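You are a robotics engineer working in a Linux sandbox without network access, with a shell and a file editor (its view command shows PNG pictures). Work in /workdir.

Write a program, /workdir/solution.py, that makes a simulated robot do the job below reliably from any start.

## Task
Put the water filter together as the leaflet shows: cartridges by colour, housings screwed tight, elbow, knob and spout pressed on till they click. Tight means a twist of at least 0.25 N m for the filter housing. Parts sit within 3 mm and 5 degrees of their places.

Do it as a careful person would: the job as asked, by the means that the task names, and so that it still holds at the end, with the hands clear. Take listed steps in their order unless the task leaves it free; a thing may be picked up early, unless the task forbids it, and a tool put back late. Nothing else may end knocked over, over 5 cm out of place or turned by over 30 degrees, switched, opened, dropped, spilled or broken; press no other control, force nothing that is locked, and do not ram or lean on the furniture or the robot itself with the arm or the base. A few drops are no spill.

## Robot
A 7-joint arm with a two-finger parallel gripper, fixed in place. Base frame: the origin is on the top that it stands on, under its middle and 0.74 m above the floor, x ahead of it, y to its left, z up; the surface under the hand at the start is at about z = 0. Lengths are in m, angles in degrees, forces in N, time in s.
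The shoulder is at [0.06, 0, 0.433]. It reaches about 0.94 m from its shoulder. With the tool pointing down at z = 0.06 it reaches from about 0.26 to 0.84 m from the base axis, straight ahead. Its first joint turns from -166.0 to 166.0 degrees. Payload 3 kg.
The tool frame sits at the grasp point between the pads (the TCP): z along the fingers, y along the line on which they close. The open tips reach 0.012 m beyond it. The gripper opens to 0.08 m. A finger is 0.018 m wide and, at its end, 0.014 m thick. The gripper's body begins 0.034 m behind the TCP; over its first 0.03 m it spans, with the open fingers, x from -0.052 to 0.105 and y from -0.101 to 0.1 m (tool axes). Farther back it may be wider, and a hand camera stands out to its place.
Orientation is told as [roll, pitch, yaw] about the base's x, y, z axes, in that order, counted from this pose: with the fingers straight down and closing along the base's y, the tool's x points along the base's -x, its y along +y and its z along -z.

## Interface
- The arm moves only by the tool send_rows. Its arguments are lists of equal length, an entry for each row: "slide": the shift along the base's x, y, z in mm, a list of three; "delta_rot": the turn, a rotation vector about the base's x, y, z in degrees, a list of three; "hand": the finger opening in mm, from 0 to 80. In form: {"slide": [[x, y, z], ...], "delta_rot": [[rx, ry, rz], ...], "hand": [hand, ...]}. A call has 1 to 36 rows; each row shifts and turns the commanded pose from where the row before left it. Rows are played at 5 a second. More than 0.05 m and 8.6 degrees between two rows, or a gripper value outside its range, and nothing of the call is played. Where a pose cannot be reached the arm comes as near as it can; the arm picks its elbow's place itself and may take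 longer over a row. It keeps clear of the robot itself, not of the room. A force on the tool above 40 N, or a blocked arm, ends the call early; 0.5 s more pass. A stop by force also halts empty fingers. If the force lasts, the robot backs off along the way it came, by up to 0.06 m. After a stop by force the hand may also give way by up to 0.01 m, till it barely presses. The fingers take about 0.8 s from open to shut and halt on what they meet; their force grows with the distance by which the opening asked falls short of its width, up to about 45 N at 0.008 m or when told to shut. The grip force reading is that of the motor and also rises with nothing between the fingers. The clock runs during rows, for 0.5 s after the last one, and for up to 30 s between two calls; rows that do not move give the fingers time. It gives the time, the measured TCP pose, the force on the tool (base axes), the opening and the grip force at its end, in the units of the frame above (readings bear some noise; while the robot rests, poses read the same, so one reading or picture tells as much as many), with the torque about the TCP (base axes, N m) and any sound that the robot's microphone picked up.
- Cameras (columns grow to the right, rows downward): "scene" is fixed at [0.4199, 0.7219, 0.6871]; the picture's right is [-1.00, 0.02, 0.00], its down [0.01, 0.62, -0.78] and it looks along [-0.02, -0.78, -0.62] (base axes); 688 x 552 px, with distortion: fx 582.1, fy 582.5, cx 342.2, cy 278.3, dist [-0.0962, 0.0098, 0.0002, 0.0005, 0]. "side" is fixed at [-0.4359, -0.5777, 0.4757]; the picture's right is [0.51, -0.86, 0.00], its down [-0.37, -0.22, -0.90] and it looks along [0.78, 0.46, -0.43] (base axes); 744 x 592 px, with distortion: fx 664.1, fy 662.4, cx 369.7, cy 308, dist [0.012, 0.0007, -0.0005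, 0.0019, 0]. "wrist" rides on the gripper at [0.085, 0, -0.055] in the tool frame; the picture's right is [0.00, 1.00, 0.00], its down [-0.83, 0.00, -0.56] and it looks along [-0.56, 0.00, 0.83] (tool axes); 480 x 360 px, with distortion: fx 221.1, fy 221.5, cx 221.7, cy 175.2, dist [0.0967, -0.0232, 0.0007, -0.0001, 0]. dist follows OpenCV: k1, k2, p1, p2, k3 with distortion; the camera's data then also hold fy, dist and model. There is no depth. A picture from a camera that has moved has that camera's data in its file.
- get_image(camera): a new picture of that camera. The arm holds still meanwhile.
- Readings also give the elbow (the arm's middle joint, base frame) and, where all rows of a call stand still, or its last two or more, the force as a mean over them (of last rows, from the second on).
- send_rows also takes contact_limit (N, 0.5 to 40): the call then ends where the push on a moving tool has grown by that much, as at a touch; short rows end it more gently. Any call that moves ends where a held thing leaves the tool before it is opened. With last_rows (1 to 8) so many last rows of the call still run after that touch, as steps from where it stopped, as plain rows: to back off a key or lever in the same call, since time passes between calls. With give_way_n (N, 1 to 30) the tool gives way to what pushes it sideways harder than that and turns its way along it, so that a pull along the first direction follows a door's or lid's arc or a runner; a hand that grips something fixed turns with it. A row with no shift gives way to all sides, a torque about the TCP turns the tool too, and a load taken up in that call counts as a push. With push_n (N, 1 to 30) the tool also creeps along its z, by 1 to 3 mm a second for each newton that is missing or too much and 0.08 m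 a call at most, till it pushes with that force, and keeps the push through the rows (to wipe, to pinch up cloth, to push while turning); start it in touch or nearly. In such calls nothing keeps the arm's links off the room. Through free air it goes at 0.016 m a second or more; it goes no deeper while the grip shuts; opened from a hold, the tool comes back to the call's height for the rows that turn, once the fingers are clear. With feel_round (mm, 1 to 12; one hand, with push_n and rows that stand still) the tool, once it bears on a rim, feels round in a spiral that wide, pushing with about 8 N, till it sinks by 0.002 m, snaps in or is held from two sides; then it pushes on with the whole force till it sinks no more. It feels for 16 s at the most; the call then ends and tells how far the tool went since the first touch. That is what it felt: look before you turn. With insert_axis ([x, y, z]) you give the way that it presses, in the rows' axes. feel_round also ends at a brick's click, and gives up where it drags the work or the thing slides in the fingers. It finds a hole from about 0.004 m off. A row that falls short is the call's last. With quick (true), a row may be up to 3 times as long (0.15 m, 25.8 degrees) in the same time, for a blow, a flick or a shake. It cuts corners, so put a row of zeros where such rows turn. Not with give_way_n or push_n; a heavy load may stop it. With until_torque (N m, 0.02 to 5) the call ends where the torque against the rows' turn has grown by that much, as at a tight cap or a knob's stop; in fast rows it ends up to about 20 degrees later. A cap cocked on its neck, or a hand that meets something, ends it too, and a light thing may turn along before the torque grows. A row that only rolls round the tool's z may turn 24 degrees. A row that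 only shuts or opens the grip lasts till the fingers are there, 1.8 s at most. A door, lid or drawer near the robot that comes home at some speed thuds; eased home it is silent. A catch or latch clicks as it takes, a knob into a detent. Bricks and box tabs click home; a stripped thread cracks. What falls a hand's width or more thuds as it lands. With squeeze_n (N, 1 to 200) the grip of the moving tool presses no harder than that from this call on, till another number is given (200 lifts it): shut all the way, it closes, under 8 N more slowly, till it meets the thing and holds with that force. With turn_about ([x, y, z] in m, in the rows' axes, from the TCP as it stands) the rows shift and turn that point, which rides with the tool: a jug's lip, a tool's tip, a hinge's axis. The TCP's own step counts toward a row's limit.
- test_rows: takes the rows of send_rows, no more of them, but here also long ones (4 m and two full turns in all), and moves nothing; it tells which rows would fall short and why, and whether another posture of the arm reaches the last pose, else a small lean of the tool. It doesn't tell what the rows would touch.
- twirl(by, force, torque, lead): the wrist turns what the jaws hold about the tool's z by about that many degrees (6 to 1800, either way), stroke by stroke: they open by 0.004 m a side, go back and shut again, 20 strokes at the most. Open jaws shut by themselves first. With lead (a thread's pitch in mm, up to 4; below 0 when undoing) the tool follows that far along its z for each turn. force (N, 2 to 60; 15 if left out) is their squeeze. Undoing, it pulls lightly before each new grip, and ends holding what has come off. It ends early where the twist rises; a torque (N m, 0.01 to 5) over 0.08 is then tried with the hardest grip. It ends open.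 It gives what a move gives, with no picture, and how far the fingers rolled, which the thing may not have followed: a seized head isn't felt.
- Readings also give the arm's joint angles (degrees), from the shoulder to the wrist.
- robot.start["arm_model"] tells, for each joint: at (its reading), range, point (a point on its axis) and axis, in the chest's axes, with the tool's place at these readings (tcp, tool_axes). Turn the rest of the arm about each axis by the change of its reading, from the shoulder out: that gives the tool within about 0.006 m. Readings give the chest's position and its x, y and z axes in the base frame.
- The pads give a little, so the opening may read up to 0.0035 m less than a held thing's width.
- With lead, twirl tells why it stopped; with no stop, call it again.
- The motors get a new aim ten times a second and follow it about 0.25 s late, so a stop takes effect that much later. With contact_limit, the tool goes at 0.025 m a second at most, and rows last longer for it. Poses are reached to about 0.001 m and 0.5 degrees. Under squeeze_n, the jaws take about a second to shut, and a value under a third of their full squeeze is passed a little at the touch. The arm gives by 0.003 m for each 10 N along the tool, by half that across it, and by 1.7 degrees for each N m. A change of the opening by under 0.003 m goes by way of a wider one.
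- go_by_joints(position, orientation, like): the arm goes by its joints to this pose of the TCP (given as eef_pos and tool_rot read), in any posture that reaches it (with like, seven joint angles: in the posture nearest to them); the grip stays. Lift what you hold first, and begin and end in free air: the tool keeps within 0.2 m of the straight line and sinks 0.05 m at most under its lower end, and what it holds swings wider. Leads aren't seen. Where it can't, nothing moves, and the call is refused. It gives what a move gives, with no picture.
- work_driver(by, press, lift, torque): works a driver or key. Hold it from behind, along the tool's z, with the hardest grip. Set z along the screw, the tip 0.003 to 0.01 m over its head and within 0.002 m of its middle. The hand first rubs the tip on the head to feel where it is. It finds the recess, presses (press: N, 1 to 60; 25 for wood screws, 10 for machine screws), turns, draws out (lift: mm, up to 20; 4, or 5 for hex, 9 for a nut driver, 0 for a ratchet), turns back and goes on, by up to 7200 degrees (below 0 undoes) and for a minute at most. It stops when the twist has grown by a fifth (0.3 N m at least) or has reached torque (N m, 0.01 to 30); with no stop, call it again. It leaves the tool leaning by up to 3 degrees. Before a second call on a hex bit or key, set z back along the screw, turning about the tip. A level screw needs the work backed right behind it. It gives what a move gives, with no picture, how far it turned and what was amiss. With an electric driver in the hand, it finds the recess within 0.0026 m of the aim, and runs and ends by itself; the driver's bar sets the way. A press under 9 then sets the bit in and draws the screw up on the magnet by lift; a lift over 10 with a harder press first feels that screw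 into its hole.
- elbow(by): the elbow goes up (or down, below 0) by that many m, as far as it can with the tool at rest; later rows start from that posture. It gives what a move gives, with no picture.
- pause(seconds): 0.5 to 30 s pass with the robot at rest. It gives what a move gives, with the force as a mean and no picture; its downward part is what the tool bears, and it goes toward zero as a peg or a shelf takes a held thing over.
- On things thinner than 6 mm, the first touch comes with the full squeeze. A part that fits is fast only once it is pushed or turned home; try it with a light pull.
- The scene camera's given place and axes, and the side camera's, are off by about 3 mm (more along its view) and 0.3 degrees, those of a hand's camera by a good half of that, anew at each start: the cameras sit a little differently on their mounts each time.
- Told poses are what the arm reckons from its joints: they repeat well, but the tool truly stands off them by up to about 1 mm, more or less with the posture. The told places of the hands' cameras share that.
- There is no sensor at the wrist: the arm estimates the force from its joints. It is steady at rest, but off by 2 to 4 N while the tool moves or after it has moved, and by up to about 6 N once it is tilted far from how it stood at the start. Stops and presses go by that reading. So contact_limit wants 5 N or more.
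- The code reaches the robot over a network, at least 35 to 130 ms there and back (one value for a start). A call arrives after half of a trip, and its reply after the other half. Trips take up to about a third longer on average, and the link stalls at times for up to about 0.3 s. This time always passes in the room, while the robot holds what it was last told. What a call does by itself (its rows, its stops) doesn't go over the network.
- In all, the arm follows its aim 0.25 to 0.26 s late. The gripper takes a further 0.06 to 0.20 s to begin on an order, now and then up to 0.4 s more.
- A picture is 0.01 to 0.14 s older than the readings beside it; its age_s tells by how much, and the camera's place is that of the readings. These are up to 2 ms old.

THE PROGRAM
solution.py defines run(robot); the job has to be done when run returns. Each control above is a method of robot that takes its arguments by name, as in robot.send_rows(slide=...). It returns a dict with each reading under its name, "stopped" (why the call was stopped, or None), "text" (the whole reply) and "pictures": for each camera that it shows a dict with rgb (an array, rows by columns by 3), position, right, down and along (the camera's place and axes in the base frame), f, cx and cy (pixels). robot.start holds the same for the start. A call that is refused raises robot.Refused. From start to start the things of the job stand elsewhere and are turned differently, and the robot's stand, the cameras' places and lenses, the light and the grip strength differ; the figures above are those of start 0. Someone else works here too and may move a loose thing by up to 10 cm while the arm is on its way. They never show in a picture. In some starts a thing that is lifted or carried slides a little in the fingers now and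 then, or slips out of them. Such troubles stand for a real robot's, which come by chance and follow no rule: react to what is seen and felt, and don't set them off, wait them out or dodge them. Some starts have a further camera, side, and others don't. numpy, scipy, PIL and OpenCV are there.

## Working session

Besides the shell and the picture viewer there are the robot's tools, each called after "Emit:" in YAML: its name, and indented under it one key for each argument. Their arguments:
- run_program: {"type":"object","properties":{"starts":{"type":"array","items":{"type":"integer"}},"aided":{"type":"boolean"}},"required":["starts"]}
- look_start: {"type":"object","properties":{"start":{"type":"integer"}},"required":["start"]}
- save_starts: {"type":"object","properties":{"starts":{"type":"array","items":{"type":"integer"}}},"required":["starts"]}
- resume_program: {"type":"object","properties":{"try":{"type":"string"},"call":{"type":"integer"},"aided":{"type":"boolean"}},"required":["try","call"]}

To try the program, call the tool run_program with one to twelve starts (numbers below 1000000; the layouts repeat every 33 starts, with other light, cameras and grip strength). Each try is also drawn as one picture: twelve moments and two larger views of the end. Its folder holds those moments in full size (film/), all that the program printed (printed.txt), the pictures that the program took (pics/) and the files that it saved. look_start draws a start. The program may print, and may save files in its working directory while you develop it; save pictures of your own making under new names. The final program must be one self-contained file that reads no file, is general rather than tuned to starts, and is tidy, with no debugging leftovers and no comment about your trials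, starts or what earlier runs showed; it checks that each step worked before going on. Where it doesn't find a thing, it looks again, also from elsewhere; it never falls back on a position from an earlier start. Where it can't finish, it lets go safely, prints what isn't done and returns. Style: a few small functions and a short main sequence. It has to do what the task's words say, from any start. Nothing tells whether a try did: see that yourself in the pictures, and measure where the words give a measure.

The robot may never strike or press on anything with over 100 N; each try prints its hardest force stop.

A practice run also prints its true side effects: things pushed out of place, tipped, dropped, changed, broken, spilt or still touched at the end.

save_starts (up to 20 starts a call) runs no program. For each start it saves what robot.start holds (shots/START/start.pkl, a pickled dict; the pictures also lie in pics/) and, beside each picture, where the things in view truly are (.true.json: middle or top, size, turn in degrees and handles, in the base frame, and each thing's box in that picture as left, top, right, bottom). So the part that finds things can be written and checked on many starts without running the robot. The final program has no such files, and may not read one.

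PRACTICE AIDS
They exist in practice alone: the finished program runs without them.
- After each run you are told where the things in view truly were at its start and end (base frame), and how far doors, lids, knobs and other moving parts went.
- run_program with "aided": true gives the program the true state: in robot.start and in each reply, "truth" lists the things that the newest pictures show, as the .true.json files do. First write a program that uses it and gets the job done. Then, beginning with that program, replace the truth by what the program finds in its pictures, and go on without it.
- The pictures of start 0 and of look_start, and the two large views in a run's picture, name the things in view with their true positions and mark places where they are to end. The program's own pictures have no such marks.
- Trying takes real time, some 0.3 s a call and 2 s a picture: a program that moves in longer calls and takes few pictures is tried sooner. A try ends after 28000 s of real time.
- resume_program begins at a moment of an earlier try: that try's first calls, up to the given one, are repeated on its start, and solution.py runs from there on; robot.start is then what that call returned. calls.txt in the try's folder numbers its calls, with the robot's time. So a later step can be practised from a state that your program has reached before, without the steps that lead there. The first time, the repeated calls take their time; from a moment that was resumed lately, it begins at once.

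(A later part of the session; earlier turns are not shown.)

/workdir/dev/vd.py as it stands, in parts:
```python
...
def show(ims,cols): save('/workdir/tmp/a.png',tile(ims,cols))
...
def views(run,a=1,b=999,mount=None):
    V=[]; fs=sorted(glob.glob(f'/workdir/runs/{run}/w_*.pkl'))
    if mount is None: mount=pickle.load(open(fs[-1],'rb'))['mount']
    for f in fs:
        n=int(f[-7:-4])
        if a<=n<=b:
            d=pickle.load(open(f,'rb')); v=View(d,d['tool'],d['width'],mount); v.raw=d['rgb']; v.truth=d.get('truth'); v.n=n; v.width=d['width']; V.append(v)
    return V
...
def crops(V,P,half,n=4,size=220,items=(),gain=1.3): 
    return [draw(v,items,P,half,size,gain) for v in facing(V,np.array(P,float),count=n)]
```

Emit:
run_program:
  starts: [159,160,161,162,163,164,165,166,167,168,169,170]

```text
start 159: the program ran to its end; ended at 1525 s after 888 calls; force stops 0; side effects: none; picture: runs/029_start159/film.png
truly, at the start (base frame, m): filter base middle [0.265, -0.063, 0.032], turned -135.0 degrees; housing seal middle [0.052, -0.196, 0.018], turned -135.0 degrees; white sediment cartridge middle [0.442, 0.079, 0.048], turned -167.0 degrees; cartridge stopper middle [-0.001, -0.33, 0.02], turned -76.0 degrees; housing seal middle [0.115, -0.26, 0.018], turned -135.0 degrees; black carbon cartridge middle [0.394, -0.091, 0.048], turned -28.0 degrees; cartridge stopper middle [0.221, -0.457, 0.012], turned -63.0 degrees; housing seal middle [0.179, -0.323, 0.018], turned -135.0 degrees; orange ceramic cartridge middle [0.274, 0.184, 0.048], turned 136.0 degrees; cartridge stopper middle [0.032, -0.447, 0.012], turned 112.0 degrees; inlet screen middle [0.308, -0.177, 0.014], turned -34.0 degrees; filter housing middle [0.352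, 0.235, 0.065], turned 166.0 degrees; filter housing middle [0.424, 0.176, 0.065], turned -130.0 degrees; filter housing middle [0.53, 0.013, 0.065], turned -102.0 degrees; inlet elbow middle [-0.132, -0.301, 0.018], turned 151.0 degrees; swan neck spout middle [0.126, -0.398, 0.102], turned 135.0 degrees
truly, at the end (base frame, m): filter base middle [0.357, -0.14, 0.032], turned -128.0 degrees; housing seal middle [0.421, -0.08, 0.034], turned -114.0 degrees; white sediment cartridge middle [0.42, -0.08, 0.096], turned -103.0 degrees; cartridge stopper middle [0.42, -0.08, 0.146], turned -64.0 degrees; housing seal middle [0.369, -0.148, 0.034], turned -91.0 degrees; black carbon cartridge middle [0.368, -0.148, 0.096], turned -123.0 degrees; cartridge stopper middle [0.315, -0.216, 0.146], turned -13.0 degrees; housing seal middle [0.316, -0.217, 0.034], turned -104.0 degrees; orange ceramic cartridge middle [0.316, -0.216, 0.096], turned -24.0 degrees; cartridge stopper middle [0.368, -0.148, 0.146], turned -172.0 degrees; inlet screen middle [0.459, -0.028, 0.052], turned -55.0 degrees; filter housing middle [0.421, -0.08, 0.101], turned 52.0 degrees; filter housing middle [0.368, -0.148, 0.101], turned -172.0 degrees; filter housing middle [0.316, -0.216, 0.101], turned 178.0 degrees; inlet elbow middle [0.465, -0.034, 0.063], turned -128.0 degrees; swan neck spout middle [0.255, -0.25, 0.123], turned -128.0 degrees
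Attempt 1: the stopper is not where it was.
The filter is put together.

start 160: the program ran to its end; ended at 2401 s after 1412 calls; force stops 0; side effects: none; picture: runs/029_start160/film.png
truly, at the start (base frame, m): filter base middle [0.363, 0.391, 0.032], turned -107.0 degrees; housing seal middle [0.225, 0.148, 0.018], turned -90.0 degrees; white sediment cartridge middle [0.255, 0.659, 0.048], turned -77.0 degrees; cartridge stopper middle [0.21, 0.38, 0.012], turned 21.0 degrees; housing seal middle [0.315, 0.148, 0.018], turned -90.0 degrees; black carbon cartridge middle [0.37, 0.64, 0.048], turned -46.0 degrees; cartridge stopper middle [0.315, 0.076, 0.022], turned -90.0 degrees; housing seal middle [0.405, 0.148, 0.018], turned -90.0 degrees; orange ceramic cartridge middle [0.131, 0.549, 0.048], turned -173.0 degrees; cartridge stopper middle [0.607, 0.187, 0.012], turned 44.0 degrees; inlet screen middle [0.389, -0.065, 0.014], turned 120.0 degrees; filter housing middle [0.08, 0.724, 0.065], turned -36.0 degrees; filter housing middle [0.232, 0.768, 0.065], turned 109.0 degrees; filter housing middle [0.36, 0.745, 0.065], turned 6.0 degrees; inlet elbow middle [0.198, -0.086, 0.018], turned -10.0 degrees; swan neck spout middle [0.42, 0.058, 0.102], turned 180.0 degrees
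truly, at the end (base frame, m): filter base middle [0.364, 0.392, 0.032], turned -107.0 degrees; housing seal middle [0.402, 0.471, 0.034], turned -35.0 degrees; white sediment cartridge middle [0.401, 0.47, 0.096], turned 84.0 degrees; cartridge stopper middle [0.401, 0.47, 0.146], turned -179.0 degrees; housing seal middle [0.377, 0.388, 0.034], turned -37.0 degrees; black carbon cartridge middle [0.376, 0.388, 0.096], turned -1.0 degrees; cartridge stopper middle [0.315, 0.076, 0.022], turned -90.0 degrees; housing seal middle [0.352, 0.305, 0.034], turned -9.0 degrees; orange ceramic cartridge middle [0.353, 0.306, 0.096], turned 162.0 degrees; cartridge stopper middle [0.376, 0.388, 0.146], turned 164.0 degrees; inlet screen middle [0.389, -0.065, 0.014], turned 120.0 degrees; filter housing middle [0.08, 0.724, 0.065], turned -36.0 degrees; filter housing middle [0.232, 0.768, 0.065], turned 109.0 degrees; filter housing middle [0.36, 0.745, 0.065], turned 6.0 degrees; inlet elbow middle [0.198, -0.086, 0.018], turned -10.0 degrees; swan neck spout middle [0.42, 0.058, 0.102], turned 180.0 degrees
Attempt 1: no stopper was found.
Attempt 2: no stopper was found.
Attempt 3: no stopper was found.
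Attempt 4: no stopper was found.
Attempt 5: no stopper was found.
Attempt 6: no stopper was found.
Attempt 7: no stopper was found.
Stopped, as too many attempts have failed. Not fitted: stopper, housing, housing, housing, screen, elbow, knob, spout

start 161: the program ran to its end; ended at 1367 s after 800 calls; force stops 0; side effects: none; picture: runs/029_start161/film.png
truly, at the start (base frame, m): filter base middle [0.294, 0.395, 0.032], turned -94.0 degrees; housing seal middle [0.182, 0.137, 0.018], turned -93.0 degrees; white sediment cartridge middle [0.176, 0.519, 0.048], turned -116.0 degrees; cartridge stopper middle [0.447, 0.032, 0.012], turned -85.0 degrees; housing seal middle [0.272, 0.132, 0.018], turned -93.0 degrees; black carbon cartridge middle [0.38, 0.663, 0.048], turned 82.0 degrees; cartridge stopper middle [0.461, 0.355, 0.012], turned -177.0 degrees; housing seal middle [0.362, 0.127, 0.018], turned -93.0 degrees; orange ceramic cartridge middle [0.088, 0.553, 0.048], turned -57.0 degrees; cartridge stopper middle [0.55, 0.098, 0.012], turned 15.0 degrees; inlet screen middle [0.302, 0.057, 0.022], turned -162.0 degrees; filter housing middle [0.094, 0.662, 0.065], turned 143.0 degrees; filter housing middle [0.196, 0.738, 0.065], turned 138.0 degrees; filter housing middle [0.319, 0.766, 0.065], turned 156.0 degrees; inlet elbow middle [0.178, -0.016, 0.026], turned 75.0 degrees; swan neck spout middle [0.372, 0.036, 0.102], turned 177.0 degrees
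truly, at the end (base frame, m): filter base middle [0.293, 0.394, 0.032], turned -94.0 degrees; housing seal middle [0.314, 0.478, 0.034], turned -87.0 degrees; white sediment cartridge middle [0.313, 0.478, 0.096], turned -97.0 degrees; cartridge stopper middle [0.312, 0.478, 0.146], turned -27.0 degrees; housing seal middle [0.307, 0.393, 0.034], turned -65.0 degrees; black carbon cartridge middle [0.307, 0.392, 0.096], turned 123.0 degrees; cartridge stopper middle [0.3, 0.307, 0.146], turned -169.0 degrees; housing seal middle [0.301, 0.306, 0.034], turned 7.0 degrees; orange ceramic cartridge middle [0.3, 0.306, 0.096], turned 48.0 degrees; cartridge stopper middle [0.306, 0.393, 0.146], turned 18.0 degrees; inlet screen middle [0.315, 0.542, 0.052], turned -109.0 degrees; filter housing middle [0.313, 0.478, 0.101], turned 58.0 degrees; filter housing middle [0.307, 0.393, 0.101], turned -141.0 degrees; filter housing middle [0.301, 0.307, 0.101], turned -55.0 degrees; inlet elbow middle [0.325, 0.541, 0.063], turned -95.0 degrees; swan neck spout middle [0.268, 0.245, 0.123], turned -94.0 degrees
Attempt 1: the stopper is not where it was.
The filter is put together.

start 162: the program ran to its end; ended at 1548 s after 851 calls; force stops 0; side effects: none; picture: runs/029_start162/film.png
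truly, at the start (base frame, m): filter base middle [0.303, -0.099, 0.032], turned -134.0 degrees; housing seal middle [0.087, -0.231, 0.018], turned -135.0 degrees; white sediment cartridge middle [0.445, 0.077, 0.048], turned 98.0 degrees; cartridge stopper middle [0.116, -0.541, 0.012], turned -80.0 degrees; housing seal middle [0.151, -0.295, 0.018], turned -135.0 degrees; black carbon cartridge middle [0.46, -0.123, 0.048], turned -94.0 degrees; cartridge stopper middle [0.313, -0.438, 0.012], turned 82.0 degrees; housing seal middle [0.214, -0.359, 0.018], turned -135.0 degrees; orange ceramic cartridge middle [0.316, 0.216, 0.048], turned -101.0 degrees; cartridge stopper middle [0.288, -0.316, 0.012], turned 135.0 degrees; inlet screen middle [0.291, -0.574, 0.014], turned 138.0 degrees; filter housing middle [0.398, 0.144, 0.065], turned -32.0 degrees; filter housing middle [0.539, 0.172, 0.065], turned -169.0 degrees; filter housing middle [0.678, 0.04, 0.065], turned -96.0 degrees; inlet elbow middle [-0.072, -0.185, 0.018], turned 18.0 degrees; swan neck spout middle [0.161, -0.433, 0.102], turned 135.0 degrees
truly, at the end (base frame, m): filter base middle [0.368, -0.12, 0.032], turned -104.0 degrees; housing seal middle [0.401, -0.04, 0.034], turned -6.0 degrees; white sediment cartridge middle [0.401, -0.04, 0.096], turned 98.0 degrees; cartridge stopper middle [0.361, -0.207, 0.146], turned -19.0 degrees; housing seal middle [0.381, -0.122, 0.034], turned -91.0 degrees; black carbon cartridge middle [0.381, -0.123, 0.096], turned -151.0 degrees; cartridge stopper middle [0.381, -0.123, 0.146], turned 45.0 degrees; housing seal middle [0.361, -0.206, 0.034], turned -170.0 degrees; orange ceramic cartridge middle [0.361, -0.207, 0.096], turned 108.0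 degrees; cartridge stopper middle [0.402, -0.04, 0.146], turned -152.0 degrees; inlet screen middle [0.415, 0.023, 0.052], turned -48.0 degrees; filter housing middle [0.402, -0.039, 0.101], turned -97.0 degrees; filter housing middle [0.381, -0.123, 0.101], turned 131.0 degrees; filter housing middle [0.361, -0.206, 0.101], turned 147.0 degrees; inlet elbow middle [0.423, 0.021, 0.063], turned -103.0 degrees; swan neck spout middle [0.318, -0.261, 0.123], turned -105.0 degrees
Attempt 1: the hand was stopped: stopped in row 3: the held thing left the tool; the commanded pose is now the measured one.
The filter is put together.

start 163: the program ran to its end; ended at 1444 s after 851 calls; force stops 0; side effects: none; picture: runs/029_start163/film.png
truly, at the start (base frame, m): filter base middle [0.266, 0.29, 0.032], turned -100.0 degrees; housing seal middle [0.225, 0.048, 0.018], turned -90.0 degrees; white sediment cartridge middle [0.399, 0.56, 0.048], turned -60.0 degrees; cartridge stopper middle [0.406, 0.241, 0.012], turned -100.0 degrees; housing seal middle [0.315, 0.048, 0.018], turned -90.0 degrees; black carbon cartridge middle [0.42, 0.469, 0.048], turned -63.0 degrees; cartridge stopper middle [0.479, -0.125, 0.012], turned 163.0 degrees; housing seal middle [0.405, 0.048, 0.018], turned -90.0 degrees; orange ceramic cartridge middle [0.244, 0.568, 0.048], turned -37.0 degrees; cartridge stopper middle [0.323, -0.172, 0.012], turned 1.0 degrees; inlet screen middle [0.352, -0.073, 0.022], turned 129.0 degrees; filter housing middle [0.279, 0.687, 0.065], turned -170.0 degrees; filter housing middle [0.322, 0.607, 0.065], turned -2.0 degrees; filter housing middle [0.551, 0.637, 0.065], turned 164.0 degrees; inlet elbow middle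 [0.251, -0.104, 0.026], turned 159.0 degrees; swan neck spout middle [0.42, -0.042, 0.102], turned 180.0 degrees
truly, at the end (base frame, m): filter base middle [0.289, 0.328, 0.032], turned -85.0 degrees; housing seal middle [0.295, 0.415, 0.034], turned -89.0 degrees; white sediment cartridge middle [0.296, 0.414, 0.096], turned 20.0 degrees; cartridge stopper middle [0.303, 0.33, 0.146], turned -78.0 degrees; housing seal middle [0.303, 0.329, 0.034], turned -34.0 degrees; black carbon cartridge middle [0.303, 0.329, 0.096], turned -75.0 degrees; cartridge stopper middle [0.311, 0.243, 0.146], turned -123.0 degrees; housing seal middle [0.31, 0.244, 0.034], turned -96.0 degrees; orange ceramic cartridge middle [0.31, 0.243, 0.096], turned 49.0 degrees; cartridge stopper middle [0.296, 0.415, 0.146], turned 131.0 degrees; inlet screen middle [0.289, 0.479, 0.052], turned -67.0 degrees; filter housing middle [0.303, 0.329, 0.101], turned -87.0 degrees; filter housing middle [0.296, 0.415, 0.101], turned 111.0 degrees; filter housing middle [0.31, 0.243, 0.101], turned -17.0 degrees; inlet elbow middle [0.297, 0.479, 0.063], turned -85.0 degrees; swan neck spout middle [0.287, 0.178, 0.123], turned -86.0 degrees
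Attempt 1: the hand was stopped: stopped in row 3: the held thing left the tool; the commanded pose is now the measured one.
Attempt 1: the hand was stopped: stopped in row 6: the held thing left the tool; the commanded pose is now the measured one.
Attempt 1: the knob is not where it was.
The filter is put together.

start 164: the program ran to its end; ended at 1612 s after 901 calls; force stops 1, the hardest at 40 N; side effects: none; picture: runs/029_start164/film.png
truly, at the start (base frame, m): filter base middle [0.312, 0.153, 0.032], turned -75.0 degrees; housing seal middle [0.171, -0.096, 0.018], turned -89.0 degrees; white sediment cartridge middle [0.264, 0.4, 0.048], turned -140.0 degrees; cartridge stopper middle [0.074, -0.31, 0.012], turned -146.0 degrees; housing seal middle [0.261, -0.095, 0.018], turned -89.0 degrees; black carbon cartridge middle [0.411, 0.423, 0.048], turned 86.0 degrees; cartridge stopper middle [0.31, -0.192, 0.02], turned 36.0 degrees; housing seal middle [0.351, -0.093, 0.018], turned -89.0 degrees; orange ceramic cartridge middle [0.085, 0.277, 0.048], turned -103.0 degrees; cartridge stopper middle [0.497, -0.14, 0.012], turned -148.0 degrees; inlet screen middle [0.49, -0.3, 0.014], turned -111.0 degrees; filter housing middle [0.089, 0.446, 0.065], turned -23.0 degrees; filter housing middle [0.3, 0.482, 0.065], turned 112.0 degrees; filter housing middle [0.449, 0.511, 0.065], turned 14.0 degrees; inlet elbow middle [0.301, -0.282, 0.014], turned -35.0 degrees; swan neck spout middle [0.367, -0.183, 0.102], turned -179.0 degrees
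truly, at the end (base frame, m): filter base middle [0.361, 0.209, 0.032], turned -92.0 degrees; housing seal middle [0.378, 0.294, 0.034], turned 15.0 degrees; white sediment cartridge middle [0.379, 0.294, 0.096], turned -25.0 degrees; cartridge stopper middle [0.375, 0.209, 0.146], turned 8.0 degrees; housing seal middle [0.375, 0.209, 0.034], turned -46.0 degrees; black carbon cartridge middle [0.375, 0.209, 0.096], turned 98.0 degrees; cartridge stopper middle [0.379, 0.294, 0.146], turned -143.0 degrees; housing seal middle [0.372, 0.122, 0.034], turned -72.0 degrees; orange ceramic cartridge middle [0.372, 0.123, 0.096], turned 139.0 degrees; cartridge stopper middle [0.372, 0.123, 0.146], turned -82.0 degrees; inlet screen middle [0.379, 0.359, 0.052], turned -64.0 degrees; filter housing middle [0.378, 0.295, 0.101], turned -81.0 degrees; filter housing middle [0.375, 0.209, 0.101], turned 97.0 degrees; filter housing middle [0.372, 0.123, 0.101], turned -2.0 degrees; inlet elbow middle [0.388, 0.358, 0.063], turned -93.0 degrees; swan neck spout middle [0.341, 0.06, 0.123], turned -92.0 degrees
Attempt 1: the screen is not where it was.
The filter is put together.

start 165: the program ran to its end; ended at 1384 s after 782 calls; force stops 1, the hardest at 40 N; side effects: none; picture: runs/029_start165/film.png
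truly, at the start (base frame, m): filter base middle [0.351, -0.005, 0.032], turned -25.0 degrees; housing seal middle [0.141, -0.194, 0.018], turned -137.0 degrees; white sediment cartridge middle [0.525, 0.044, 0.048], turned -72.0 degrees; cartridge stopper middle [0.356, -0.241, 0.012], turned 142.0 degrees; housing seal middle [0.203, -0.26, 0.018], turned -137.0 degrees; black carbon cartridge middle [0.628, 0.0, 0.048], turned -152.0 degrees; cartridge stopper middle [0.069, -0.447, 0.012], turned 48.0 degrees; housing seal middle [0.264, -0.325, 0.018], turned -137.0 degrees; orange ceramic cartridge middle [0.331, 0.256, 0.048], turned -170.0 degrees; cartridge stopper middle [0.242, -0.122, 0.012], turned -38.0 degrees; inlet screen middle [0.123, -0.272, 0.022], turned 2.0 degrees; filter housing middle [0.491, 0.13, 0.065], turned 101.0 degrees; filter housing middle [0.647, 0.179, 0.065], turned 143.0 degrees; filter housing middle [0.758, 0.056, 0.065], turned -171.0 degrees; inlet elbow middle [-0.106, -0.216, 0.018], turned 81.0 degrees; swan neck spout middle [0.209, -0.398, 0.102], turned 133.0 degrees
truly, at the end (base frame, m): filter base middle [0.401, 0.036, 0.032], turned -70.0 degrees; housing seal middle [0.385, 0.121, 0.034], turned -99.0 degrees; white sediment cartridge middle [0.384, 0.121, 0.096], turned -16.0 degrees; cartridge stopper middle [0.413, 0.04, 0.146], turned -179.0 degrees; housing seal middle [0.413, 0.041, 0.034], turned 147.0 degrees; black carbon cartridge middle [0.414, 0.04, 0.096], turned 119.0 degrees; cartridge stopper middle [0.444, -0.041, 0.146], turned -117.0 degrees; housing seal middle [0.443, -0.04, 0.034], turned -46.0 degrees; orange ceramic cartridge middle [0.444, -0.041, 0.096], turned 101.0 degrees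; cartridge stopper middle [0.384, 0.121, 0.146], turned 35.0 degrees; inlet screen middle [0.361, 0.18, 0.052], turned 166.0 degrees; filter housing middle [0.384, 0.121, 0.101], turned 113.0 degrees; filter housing middle [0.414, 0.04, 0.101], turned -63.0 degrees; filter housing middle [0.443, -0.04, 0.101], turned -18.0 degrees; inlet elbow middle [0.369, 0.184, 0.063], turned -69.0 degrees; swan neck spout middle [0.439, -0.11, 0.123], turned -70.0 degrees
The filter is put together.

start 166: the program ran to its end; ended at 1378 s after 780 calls; force stops 0; side effects: none; picture: runs/029_start166/film.png
truly, at the start (base frame, m): filter base middle [0.4, -0.191, 0.032], turned 46.0 degrees; housing seal middle [0.037, -0.222, 0.018], turned -138.0 degrees; white sediment cartridge middle [0.608, -0.033, 0.048], turned 156.0 degrees; cartridge stopper middle [0.247, -0.393, 0.012], turned -5.0 degrees; housing seal middle [0.097, -0.289, 0.018], turned -138.0 degrees; black carbon cartridge middle [0.633, 0.058, 0.048], turned -162.0 degrees; cartridge stopper middle [0.246, -0.573, 0.012], turned 1.0 degrees; housing seal middle [0.156, -0.357, 0.018], turned -138.0 degrees; orange ceramic cartridge middle [0.376, 0.097, 0.048], turned -55.0 degrees; cartridge stopper middle [0.017, -0.558, 0.012], turned -143.0 degrees; inlet screen middle [0.27, -0.12, 0.014], turned -92.0 degrees; filter housing middle [0.429, 0.255, 0.065], turned -166.0 degrees; filter housing middle [0.528, 0.112, 0.065], turned -107.0 degrees; filter housing middle [0.711, 0.015, 0.065], turned 128.0 degrees; inlet elbow middle [-0.044, -0.472, 0.018], turned 50.0 degrees; swan neck spout middle [0.099, -0.428, 0.102], turned 131.0 degrees
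truly, at the end (base frame, m): filter base middle [0.399, -0.189, 0.032], turned 46.0 degrees; housing seal middle [0.329, -0.241, 0.034], turned -121.0 degrees; white sediment cartridge middle [0.329, -0.241, 0.096], turned -146.0 degrees; cartridge stopper middle [0.329, -0.241, 0.146], turned 36.0 degrees; housing seal middle [0.388, -0.18, 0.034], turned -102.0 degrees; black carbon cartridge middle [0.389, -0.18, 0.096], turned 160.0 degrees; cartridge stopper middle [0.448, -0.118, 0.146], turned 144.0 degrees; housing seal middle [0.448, -0.118, 0.034], turned -140.0 degrees; orange ceramic cartridge middle [0.449, -0.118, 0.096], turned -68.0 degrees; cartridge stopper middle [0.389, -0.179, 0.146], turned -74.0 degrees; inlet screen middle [0.285, -0.289, 0.052], turned 113.0 degrees; filter housing middle [0.329, -0.241, 0.101], turned 156.0 degrees; filter housing middle [0.389, -0.18, 0.101], turned -113.0 degrees; filter housing middle [0.449, -0.118, 0.101], turned 170.0 degrees; inlet elbow middle [0.279, -0.282, 0.063], turned 46.0 degrees; swan neck spout middle [0.514, -0.092, 0.123], turned 45.0 degrees
Attempt 1: the arm was stopped: the held thing left the tool; the commanded pose is now the measured one.
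The filter is put together.

start 167: the program ran to its end; ended at 1420 s after 788 calls; force stops 0; side effects: none; picture: runs/029_start167/film.png
truly, at the start (base frame, m): filter base middle [0.336, -0.047, 0.032], turned -127.0 degrees; housing seal middle [0.122, -0.196, 0.018], turned -135.0 degrees; white sediment cartridge middle [0.546, -0.077, 0.048], turned -122.0 degrees; cartridge stopper middle [0.318, -0.485, 0.012], turned 34.0 degrees; housing seal middle [0.186, -0.26, 0.018], turned -135.0 degrees; black carbon cartridge middle [0.642, 0.035, 0.048], turned -141.0 degrees; cartridge stopper middle [0.435, -0.116, 0.012], turned -164.0 degrees; housing seal middle [0.25, -0.323, 0.018], turned -135.0 degrees; orange ceramic cartridge middle [0.471, 0.233, 0.048], turned -111.0 degrees; cartridge stopper middle [0.096, -0.373, 0.02], turned 28.0 degrees; inlet screen middle [-0.033, -0.389, 0.014], turned 112.0 degrees; filter housing middle [0.575, 0.258, 0.065], turned 38.0 degrees; filter housing middle [0.618, 0.131, 0.065], turned -158.0 degrees; filter housing middle [0.721, 0.074, 0.065], turned 141.0 degrees; inlet elbow middle [-0.005, -0.303, 0.025], turned -32.0 degrees; swan neck spout middle [0.196, -0.398, 0.102], turned 135.0 degrees
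truly, at the end (base frame, m): filter base middle [0.421, 0.015, 0.032], turned -128.0 degrees; housing seal middle [0.485, 0.075, 0.034], turned -132.0 degrees; white sediment cartridge middle [0.484, 0.075, 0.096], turned 15.0 degrees; cartridge stopper middle [0.379, -0.061, 0.146], turned 108.0 degrees; housing seal middle [0.432, 0.007, 0.034], turned -96.0 degrees; black carbon cartridge middle [0.432, 0.007, 0.096], turned -23.0 degrees; cartridge stopper middle [0.432, 0.007, 0.146], turned -136.0 degrees; housing seal middle [0.379, -0.062, 0.034], turned -142.0 degrees; orange ceramic cartridge middle [0.379, -0.061, 0.096], turned -152.0 degrees; cartridge stopper middle [0.484, 0.075, 0.146], turned 174.0 degrees; inlet screen middle [0.522, 0.127, 0.052], turned -132.0 degrees; filter housing middle [0.432, 0.007, 0.101], turned -5.0 degrees; filter housing middle [0.484, 0.075, 0.101], turned 21.0 degrees; filter housing middle [0.379, -0.061, 0.101], turned 134.0 degrees; inlet elbow middle [0.529, 0.121, 0.063], turned -128.0 degrees; swan neck spout middle [0.317, -0.094, 0.123], turned -128.0 degrees
The filter is put together.

start 168: the program ran to its end; ended at 1497 s after 877 calls; force stops 1, the hardest at 40 N; side effects: none; picture: runs/029_start168/film.png
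truly, at the start (base frame, m): filter base middle [0.24, 0.243, 0.032], turned -89.0 degrees; housing seal middle [0.175, -0.002, 0.018], turned -90.0 degrees; white sediment cartridge middle [0.25, 0.5, 0.048], turned 147.0 degrees; cartridge stopper middle [0.41, 0.119, 0.012], turned 91.0 degrees; housing seal middle [0.265, -0.002, 0.018], turned -90.0 degrees; black carbon cartridge middle [0.388, 0.412, 0.048], turned 43.0 degrees; cartridge stopper middle [0.447, -0.09, 0.012], turned 74.0 degrees; housing seal middle [0.355, -0.002, 0.018], turned -90.0 degrees; orange ceramic cartridge middle [-0.006, 0.397, 0.048], turned 15.0 degrees; cartridge stopper middle [0.349, 0.15, 0.012], turned -27.0 degrees; inlet screen middle [-0.007, -0.159, 0.014], turned 91.0 degrees; filter housing middle [0.125, 0.626, 0.065], turned -105.0 degrees; filter housing middle [0.152, 0.47, 0.065], turned -91.0 degrees; filter housing middle [0.416, 0.536, 0.065], turned -46.0 degrees; inlet elbow middle [0.262, -0.147, 0.026], turned 147.0 degrees; swan neck spout middle [0.37, -0.092, 0.102], turned 180.0 degrees
truly, at the end (base frame, m): filter base middle [0.21, 0.347, 0.032], turned -52.0 degrees; housing seal middle [0.167, 0.423, 0.034], turned -95.0 degrees; white sediment cartridge middle [0.167, 0.423, 0.096], turned 147.0 degrees; cartridge stopper middle [0.167, 0.423, 0.146], turned -57.0 degrees; housing seal middle [0.221, 0.355, 0.034], turned -52.0 degrees; black carbon cartridge middle [0.221, 0.355, 0.096], turned -16.0 degrees; cartridge stopper middle [0.221, 0.355, 0.146], turned 155.0 degrees; housing seal middle [0.274, 0.288, 0.034], turned -61.0 degrees; orange ceramic cartridge middle [0.274, 0.288, 0.096], turned -90.0 degrees; cartridge stopper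 middle [0.274, 0.288, 0.146], turned 155.0 degrees; filter housing middle [0.221, 0.355, 0.101], turned -90.0 degrees; filter housing middle [0.167, 0.423, 0.101], turned -47.0 degrees; filter housing middle [0.274, 0.288, 0.101], turned -54.0 degrees; inlet elbow middle [0.133, 0.477, 0.063], turned -52.0 degrees; swan neck spout middle [0.291, 0.221, 0.123], turned -52.0 degrees; flow knob middle [0.276, 0.208, 0.046], turned 173.0 degrees
Attempt 1: there is no way to grip the seal.
Attempt 1: the stopper is not where it was.
The filter is put together.

start 169: the program ran to its end; ended at 1374 s after 788 calls; force stops 0; side effects: none; picture: runs/029_start169/film.png
truly, at the start (base frame, m): filter base middle [0.24, 0.464, 0.032], turned -176.0 degrees; housing seal middle [0.173, 0.14, 0.018], turned -90.0 degrees; white sediment cartridge middle [0.323, 0.664, 0.048], turned 6.0 degrees; cartridge stopper middle [0.333, 0.242, 0.012], turned -48.0 degrees; housing seal middle [0.263, 0.141, 0.018], turned -90.0 degrees; black carbon cartridge middle [0.441, 0.627, 0.048], turned 146.0 degrees; cartridge stopper middle [0.318, 0.315, 0.012], turned 177.0 degrees; housing seal middle [0.353, 0.141, 0.018], turned -90.0 degrees; orange ceramic cartridge middle [0.204, 0.603, 0.048], turned 172.0 degrees; cartridge stopper middle [0.458, 0.207, 0.012], turned 76.0 degrees; inlet screen middle [0.229, -0.1, 0.014], turned 83.0 degrees; filter housing middle [0.159, 0.719, 0.065], turned -147.0 degrees; filter housing middle [0.338, 0.762, 0.065], turned 87.0 degrees; filter housing middle [0.426, 0.733, 0.065], turned 147.0 degrees; inlet elbow middle [0.293, -0.093, 0.018], turned 117.0 degrees; swan neck spout middle [0.368, 0.051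, 0.102], turned -180.0 degrees
truly, at the end (base frame, m): filter base middle [0.239, 0.461, 0.032], turned -176.0 degrees; housing seal middle [0.326, 0.453, 0.034], turned -21.0 degrees; white sediment cartridge middle [0.326, 0.453, 0.096], turned 169.0 degrees; cartridge stopper middle [0.326, 0.453, 0.146], turned -55.0 degrees; housing seal middle [0.24, 0.447, 0.034], turned -20.0 degrees; black carbon cartridge middle [0.24, 0.448, 0.096], turned 129.0 degrees; cartridge stopper middle [0.24, 0.447, 0.146], turned -140.0 degrees; housing seal middle [0.155, 0.442, 0.034], turned -7.0 degrees; orange ceramic cartridge middle [0.155, 0.442, 0.096], turned -108.0 degrees; cartridge stopper middle [0.155, 0.441, 0.146], turned 109.0 degrees; inlet screen middle [0.39, 0.46, 0.052], turned 155.0 degrees; filter housing middle [0.326, 0.453, 0.101], turned 30.0 degrees; filter housing middle [0.24, 0.448, 0.101], turned 101.0 degrees; filter housing middle [0.155, 0.442, 0.101], turned 17.0 degrees; inlet elbow middle [0.391, 0.451, 0.063], turned -175.0 degrees; swan neck spout middle [0.089, 0.465, 0.123], turned -176.0 degrees
Attempt 1: the stopper is not where it was.
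Attempt 1: the hand was stopped: stopped in row 6: the held thing left the tool; the commanded pose is now the measured one.
The filter is put together.

start 170: the program ran to its end; ended at 1427 s after 849 calls; force stops 0; side effects: none; picture: runs/029_start170/film.png
truly, at the start (base frame, m): filter base middle [0.23, 0.346, 0.032], turned -91.0 degrees; housing seal middle [0.175, 0.098, 0.018], turned -90.0 degrees; white sediment cartridge middle [0.418, 0.548, 0.048], turned 66.0 degrees; cartridge stopper middle [0.118, 0.405, 0.012], turned 130.0 degrees; housing seal middle [0.265, 0.098, 0.018], turned -90.0 degrees; black carbon cartridge middle [0.374, 0.447, 0.048], turned 161.0 degrees; cartridge stopper middle [0.369, 0.272, 0.012], turned 29.0 degrees; housing seal middle [0.355, 0.098, 0.018], turned -90.0 degrees; orange ceramic cartridge middle [0.005, 0.415, 0.048], turned -165.0 degrees; cartridge stopper middle [0.423, 0.212, 0.012], turned 81.0 degrees; inlet screen middle [0.459, 0.0, 0.014], turned 142.0 degrees; filter housing middle [0.102, 0.697, 0.065], turned 66.0 degrees; filter housing middle [0.253, 0.699, 0.065], turned -111.0 degrees; filter housing middle [0.389, 0.643, 0.065], turned -19.0 degrees; inlet elbow middle [0.213, -0.054, 0.026], turned -92.0 degrees; swan neck spout middle [0.37, 0.008, 0.102], turned 180.0 degrees
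truly, at the end (base frame, m): filter base middle [0.246, 0.374, 0.032], turned -84.0 degrees; housing seal middle [0.251, 0.461, 0.034], turned 14.0 degrees; white sediment cartridge middle [0.251, 0.461, 0.096], turned 172.0 degrees; cartridge stopper middle [0.251, 0.461, 0.146], turned -71.0 degrees; housing seal middle [0.26, 0.375, 0.034], turned -24.0 degrees; black carbon cartridge middle [0.261, 0.376, 0.096], turned -104.0 degrees; cartridge stopper middle [0.261, 0.376, 0.146], turned 52.0 degrees; housing seal middle [0.27, 0.29, 0.034], turned -95.0 degrees; orange ceramic cartridge middle [0.27, 0.291, 0.096], turned 174.0 degrees; cartridge stopper middle [0.27, 0.291, 0.146], turned -65.0 degrees; inlet screen middle [0.242, 0.525, 0.052], turned -143.0 degrees; filter housing middle [0.251, 0.461, 0.101], turned 31.0 degrees; filter housing middle [0.27, 0.29, 0.101], turned 65.0 degrees; filter housing middle [0.26, 0.376, 0.101], turned -160.0 degrees; inlet elbow middle [0.251, 0.526, 0.063], turned -84.0 degrees; swan neck spout middle [0.249, 0.223, 0.123], turned -84.0 degrees
Attempt 1: the arm was stopped: the held thing left the tool; the commanded pose is now the measured one.
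The filter is put together.
```

```bash
cd /workdir; grep -a "scrutinise\|>> survey\|TROUBLE\|>> find_parts\|>> fit" runs/029_start160/log.txt | cut -c1-170 | awk 'NR<75'; grep -a -A18 -m2 ">> find_parts" runs/029_start160/log.txt | grep -a "   <" | cut -c1-100 | tail -17
```

```text
  70.7 >> scrutinise  <spout 419.1 20.5 14.6 lean 1.8 yaw 87.9 L0.42> -> <spout 419.8 20.4 15.0 lean 2.0 yaw 89.8 L0.56>  (1s)
  90.5 >> scrutinise  <housing 358.7 741.5 -0.0 lean 0.0 yaw 1.5 L0.50> -> <housing 359.5 743.8 0.0 lean 0.0 yaw 3.1 L0.60>  (2s)
 105.0 >> scrutinise  <stopper 606.2 186.8 -0.3 lean 0.0 yaw 2.5 L0.68> -> <stopper 605.9 186.8 -0.3 lean 0.0 yaw -0.7 L0.70>  (2s)
 112.7 >> scrutinise  <stopper 208.7 379.3 -0.3 lean 0.0 yaw 3.2 L0.68> -> <stopper 208.7 379.5 -0.3 lean 0.0 yaw -7.9 L0.67>  (3s)
 120.4 >> scrutinise  <stopper 511.3 92.7 4.3 lean 45.0 yaw -136.1 L0.55> -> <knob 506.4 87.1 0.1 lean 0.0 yaw -10.8 L0.72>  (3s)
 120.4 >> find_parts     False ->  (31s)
 195.6 >> find_parts   60.0 0.0 0.0 960  True ->  (3s)
 265.4 >> find_parts   60.0 0.0 0.0 960  True ->  (4s)
 265.4 >> survey  ->  (77s)
 280.9 >> scrutinise  <seal 223.2 147.4 16.0 lean 0.0 yaw 0.7 L0.70> -> <seal 223.7 148.4 16.0 lean 0.0 yaw -9.6 L0.72>  (2s)
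 323.6 >> scrutinise  <seal 400.0 469.8 53.5 lean 0.3 yaw 43.2 L0.00> -> <seal 399.9 470.3 35.0 lean 0.0 yaw -9.3 L0.80>  (2s)
 323.6 >> fit  seal -86.0 14.0 32.0 lean 0.0 yaw 0.0 ->  (12s)
 337.3 >> scrutinise  <seal 313.9 147.1 16.0 lean 0.0 yaw -0.9 L0.69> -> <seal 313.1 147.8 16.0 lean 0.0 yaw -3.9 L0.72>  (2s)
 375.9 >> scrutinise  <seal 375.5 387.3 50.1 lean 0.3 yaw 53.1 L0.00> -> <seal 375.4 387.6 41.6 lean 15.0 yaw 2.2 L0.84>  (2s)
 406.8 >> scrutinise  <seal 375.3 387.3 31.8 lean 0.0 yaw -106.8 L0.00> -> <seal 376.0 387.7 35.3 lean 0.0 yaw -7.9 L0.74>  (2s)
 406.8 >> fit  seal 0.0 14.0 32.0 lean 0.0 yaw 0.0 ->  (15s)
 412.1 >> scrutinise  <seal 404.7 147.7 16.0 lean 0.0 yaw 1.5 L0.72> -> <seal 403.1 147.8 16.0 lean 0.0 yaw -1.2 L0.70>  (2s)
 451.8 >> scrutinise  <seal 351.0 306.5 50.8 lean 0.3 yaw 83.4 L0.00> -> <seal 351.5 305.7 41.3 lean 15.0 yaw 11.8 L0.84>  (2s)
 480.0 >> scrutinise  <seal 351.3 305.1 31.8 lean 0.0 yaw -106.5 L0.00> -> <seal 351.2 305.0 34.3 lean 0.0 yaw -5.7 L0.81>  (1s)
 480.0 >> fit  seal 86.0 14.0 32.0 lean 0.0 yaw 0.0 ->  (11s)
 488.5 >> scrutinise  <white cartridge 253.8 658.2 0.1 lean 0.0 yaw 9.0 L0.68> -> <white cartridge 253.7 658.9 0.1 lean 0.0 yaw 2.7 L0.45>  (1s)
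 522.2 >> scrutinise  <white cartridge 401.5 470.4 46.7 lean 0.1 yaw -196.4 L0.00> -> <white cartridge 400.9 470.4 47.2 lean 0.1 yaw -200.9 L0.60>  (1s)
 522.2 >> fit  white cartridge -86.0 14.0 48.0 lean 0.0 yaw 0.0 ->  (4s)
 531.6 >> scrutinise  <black cartridge 368.7 639.9 0.1 lean 0.0 yaw 2.6 L0.87> -> <black cartridge 369.1 639.7 0.1 lean 0.0 yaw -2.2 L0.81>  (1s)
 563.5 >> scrutinise  <black cartridge 375.7 387.6 46.5 lean 0.0 yaw 43.1 L0.00> -> <black cartridge 376.6 387.6 47.0 lean 0.0 yaw 39.8 L0.78>  (1s)
 563.5 >> fit  black cartridge 0.0 14.0 48.0 lean 0.0 yaw 0.0 ->  (5s)
 570.5 >> scrutinise  <orange cartridge 130.1 548.6 0.1 lean 0.0 yaw -14.2 L0.82> -> <orange cartridge 130.1 549.7 0.1 lean 0.0 yaw -2.0 L0.80>  (1s)
 606.8 >> scrutinise  <orange cartridge 351.9 305.5 46.1 lean 0.3 yaw -26.2 L0.00> -> <orange cartridge 352.0 305.1 46.6 lean 0.3 yaw -24.2 L0.75>  (2s)
 606.8 >> fit  orange cartridge 86.0 14.0 48.0 lean 0.0 yaw 0.0 ->  (6s)
 618.2 >> scrutinise  <stopper 208.7 379.5 -0.3 lean 0.0 yaw -7.9 L0.67> -> <stopper 208.9 379.3 -0.3 lean 0.0 yaw 3.0 L0.69>  (3s)
 657.2 >> scrutinise  <stopper 401.1 469.6 135.8 lean 0.3 yaw -196.3 L0.00> -> <stopper 400.1 470.0 133.3 lean 0.3 yaw -191.0 L0.71>  (2s)
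 657.2 >> fit  stopper -86.0 14.0 133.5 lean 0.0 yaw 0.0 ->  (9s)
 670.2 >> scrutinise  <stopper 605.9 186.8 -0.3 lean 0.0 yaw -0.7 L0.70> -> <stopper 606.0 186.8 -0.3 lean 0.0 yaw 4.3 L0.71>  (3s)
 709.2 >> scrutinise  <stopper 376.4 388.1 134.7 lean 0.1 yaw -236.2 L0.00> -> <stopper 375.6 387.4 133.7 lean 0.1 yaw -239.6 L0.73>  (2s)
 709.2 >> fit  stopper 0.0 14.0 133.5 lean 0.0 yaw 0.0 ->  (6s)
 709.2 TROUBLE no stopper was found
 765.5 >> scrutinise  <spout 419.8 20.4 15.0 lean 2.0 yaw 89.8 L0.45> -> <spout 418.9 20.3 12.9 lean 1.5 yaw -269.2 L0.48>  (2s)
 790.7 >> scrutinise  <housing 79.6 722.9 0.0 lean 0.0 yaw 2.8 L0.64> -> <housing 80.0 723.8 -0.0 lean 0.0 yaw -10.3 L0.63>  (2s)
 797.8 >> scrutinise  <housing 230.6 765.1 0.0 lean 0.0 yaw -7.6 L0.53> -> <housing 231.2 766.9 0.0 lean 0.0 yaw 12.9 L0.63>  (2s)
 804.1 >> scrutinise  <housing 359.1 742.7 0.0 lean 0.0 yaw 2.0 L0.50> -> <housing 359.8 743.6 0.0 lean 0.0 yaw 4.3 L0.59>  (2s)
 818.4 >> scrutinise  <stopper 511.2 92.5 4.3 lean 45.0 yaw -136.9 L0.53> -> <knob 506.6 87.2 0.1 lean 0.0 yaw -0.6 L0.72>  (3s)
 832.5 >> scrutinise  <screen 388.4 -65.2 -0.4 lean 0.0 yaw -3.0 L0.68> -> <screen 388.4 -65.2 -0.4 lean 0.0 yaw 8.9 L0.57>  (2s)
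 852.6 >> scrutinise  <elbow 196.5 -96.0 0.1 lean 0.0 yaw 80.7 L0.71> -> <elbow 196.0 -95.5 0.1 lean 0.0 yaw 79.7 L0.61>  (2s)
 852.6 >> find_parts     True ->  (49s)
 918.6 >> find_parts   60.0 0.0 0.0 960  True ->  (5s)
1000.5 >> find_parts   60.0 0.0 0.0 960  True ->  (6s)
1000.5 >> survey  ->  (104s)
1000.5 TROUBLE no stopper was found
1062.7 >> scrutinise  <spout 418.9 20.3 12.9 lean 1.5 yaw -269.2 L0.45> -> <spout 418.9 20.3 14.7 lean 2.0 yaw 89.9 L0.55>  (2s)
1087.4 >> scrutinise  <housing 79.7 723.0 0.0 lean 0.0 yaw 2.7 L0.63> -> <housing 79.8 723.6 0.0 lean 0.0 yaw -3.8 L0.64>  (2s)
1094.2 >> scrutinise  <housing 230.8 765.6 -0.0 lean 0.0 yaw -17.3 L0.50> -> <housing 231.9 767.1 0.0 lean 0.0 yaw 10.2 L0.63>  (2s)
1100.7 >> scrutinise  <housing 358.9 742.3 0.0 lean 0.0 yaw 4.6 L0.50> -> <housing 359.9 744.4 0.0 lean 0.0 yaw 15.2 L0.57>  (2s)
1115.4 >> scrutinise  <stopper 513.0 88.4 4.3 lean 45.0 yaw -168.9 L0.55> -> <knob 506.3 87.1 0.1 lean 0.0 yaw 9.5 L0.71>  (3s)
1128.8 >> scrutinise  <screen 388.1 -65.5 -0.4 lean 0.0 yaw -10.7 L0.68> -> <screen 388.4 -65.0 -0.4 lean 0.0 yaw 8.3 L0.58>  (2s)
1151.3 >> scrutinise  <elbow 196.3 -96.2 0.1 lean 0.0 yaw 81.7 L0.72> -> <elbow 196.4 -96.0 0.1 lean 0.0 yaw 80.0 L0.61>  (2s)
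1151.3 >> find_parts     True ->  (51s)
1216.4 >> find_parts   60.0 0.0 0.0 960  True ->  (5s)
1295.0 >> find_parts   60.0 0.0 0.0 960  True ->  (4s)
1295.0 >> survey  ->  (102s)
1295.0 TROUBLE no stopper was found
1350.9 >> scrutinise  <spout 418.9 20.3 14.7 lean 2.0 yaw 89.9 L0.45> -> <spout 420.0 22.3 14.1 lean 0.9 yaw -269.1 L0.51>  (1s)
1374.2 >> scrutinise  <housing 79.7 722.7 0.0 lean 0.0 yaw -9.9 L0.64> -> <housing 79.6 723.9 -0.0 lean 0.0 yaw 1.2 L0.63>  (2s)
1380.8 >> scrutinise  <housing 230.9 765.3 -0.0 lean 0.0 yaw -6.5 L0.51> -> <housing 231.5 766.9 0.0 lean 0.0 yaw 0.9 L0.63>  (2s)
1386.6 >> scrutinise  <housing 358.6 742.3 0.0 lean 0.0 yaw 3.6 L0.50> -> <housing 359.6 743.8 -0.0 lean 0.0 yaw 5.8 L0.60>  (2s)
1399.8 >> scrutinise  <stopper 511.3 92.6 4.3 lean 45.0 yaw -138.2 L0.55> -> <knob 506.5 87.0 0.1 lean 0.0 yaw -10.5 L0.70>  (2s)
1411.6 >> scrutinise  <screen 388.2 -65.4 -0.4 lean 0.0 yaw -2.6 L0.67> -> <screen 388.4 -65.1 -0.4 lean 0.0 yaw 9.5 L0.56>  (1s)
1428.6 >> scrutinise  <elbow 196.5 -95.9 0.1 lean 0.0 yaw 80.7 L0.71> -> <elbow 196.3 -95.5 0.1 lean 0.0 yaw 79.7 L0.61>  (2s)
1428.6 >> find_parts     True ->  (39s)
1489.4 >> find_parts   60.0 0.0 0.0 960  True ->  (4s)
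1564.5 >> find_parts   60.0 0.0 0.0 960  True ->  (5s)
1564.5 >> survey  ->  (82s)
1564.5 TROUBLE no stopper was found
1623.0 >> scrutinise  <spout 420.0 22.3 14.1 lean 0.9 yaw -269.1 L0.45> -> <spout 419.4 20.4 13.8 lean 1.7 yaw -268.7 L0.50>  (1s)
1645.2 >> scrutinise  <housing 79.6 722.8 0.0 lean 0.0 yaw 1.1 L0.64> -> <housing 79.8 723.7 0.0 lean 0.0 yaw -6.7 L0.64>  (2s)
 120.4       <screen 388.4 -65.3 -0.4 lean 0.0 yaw -3.2 L0.66>
 120.4       <elbow 196.8 -96.4 0.1 lean 0.0 yaw 81.5 L0.70>
 195.6       <spout 419.8 20.4 15.0 lean 2.0 yaw 89.8 L0.56>
 195.6       <seal 404.7 147.7 16.0 lean 0.0 yaw 1.5 L0.72>
 195.6       <seal 223.2 147.4 16.0 lean 0.0 yaw 0.7 L0.70>
 195.6       <seal 313.9 147.1 16.0 lean 0.0 yaw -0.9 L0.69>
 195.6       <orange cartridge 130.1 548.6 0.1 lean 0.0 yaw -14.2 L0.82>
 195.6       <black cartridge 368.7 639.9 0.1 lean 0.0 yaw 2.6 L0.87>
 195.6       <white cartridge 253.8 658.2 0.1 lean 0.0 yaw 9.0 L0.68>
 195.6       <housing 79.6 723.0 -0.0 lean 0.0 yaw 3.0 L0.60>
 195.6       <housing 230.9 765.3 0.0 lean 0.0 yaw -13.9 L0.52>
 195.6       <housing 359.5 743.8 0.0 lean 0.0 yaw 3.1 L0.60>
 195.6       <stopper 605.9 186.8 -0.3 lean 0.0 yaw -0.7 L0.70>
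 195.6       <stopper 208.7 379.5 -0.3 lean 0.0 yaw -7.9 L0.67>
 195.6       <knob 506.4 87.1 0.1 lean 0.0 yaw -10.8 L0.72>
 195.6       <screen 388.4 -65.3 -0.4 lean 0.0 yaw -3.2 L0.66>
 195.6       <elbow 196.8 -96.4 0.1 lean 0.0 yaw 81.5 L0.70>
```

```bash
cd /workdir/dev; cat > q53.py <<'E'
from vd import *
V=views('029_start160',1,60)
P=np.array([315.,76,22])
show(crops(V,P,45,n=8,size=250),4)
E
OMP_NUM_THREADS=1 timeout 100 python3 q53.py
```

```text
(no output)
```

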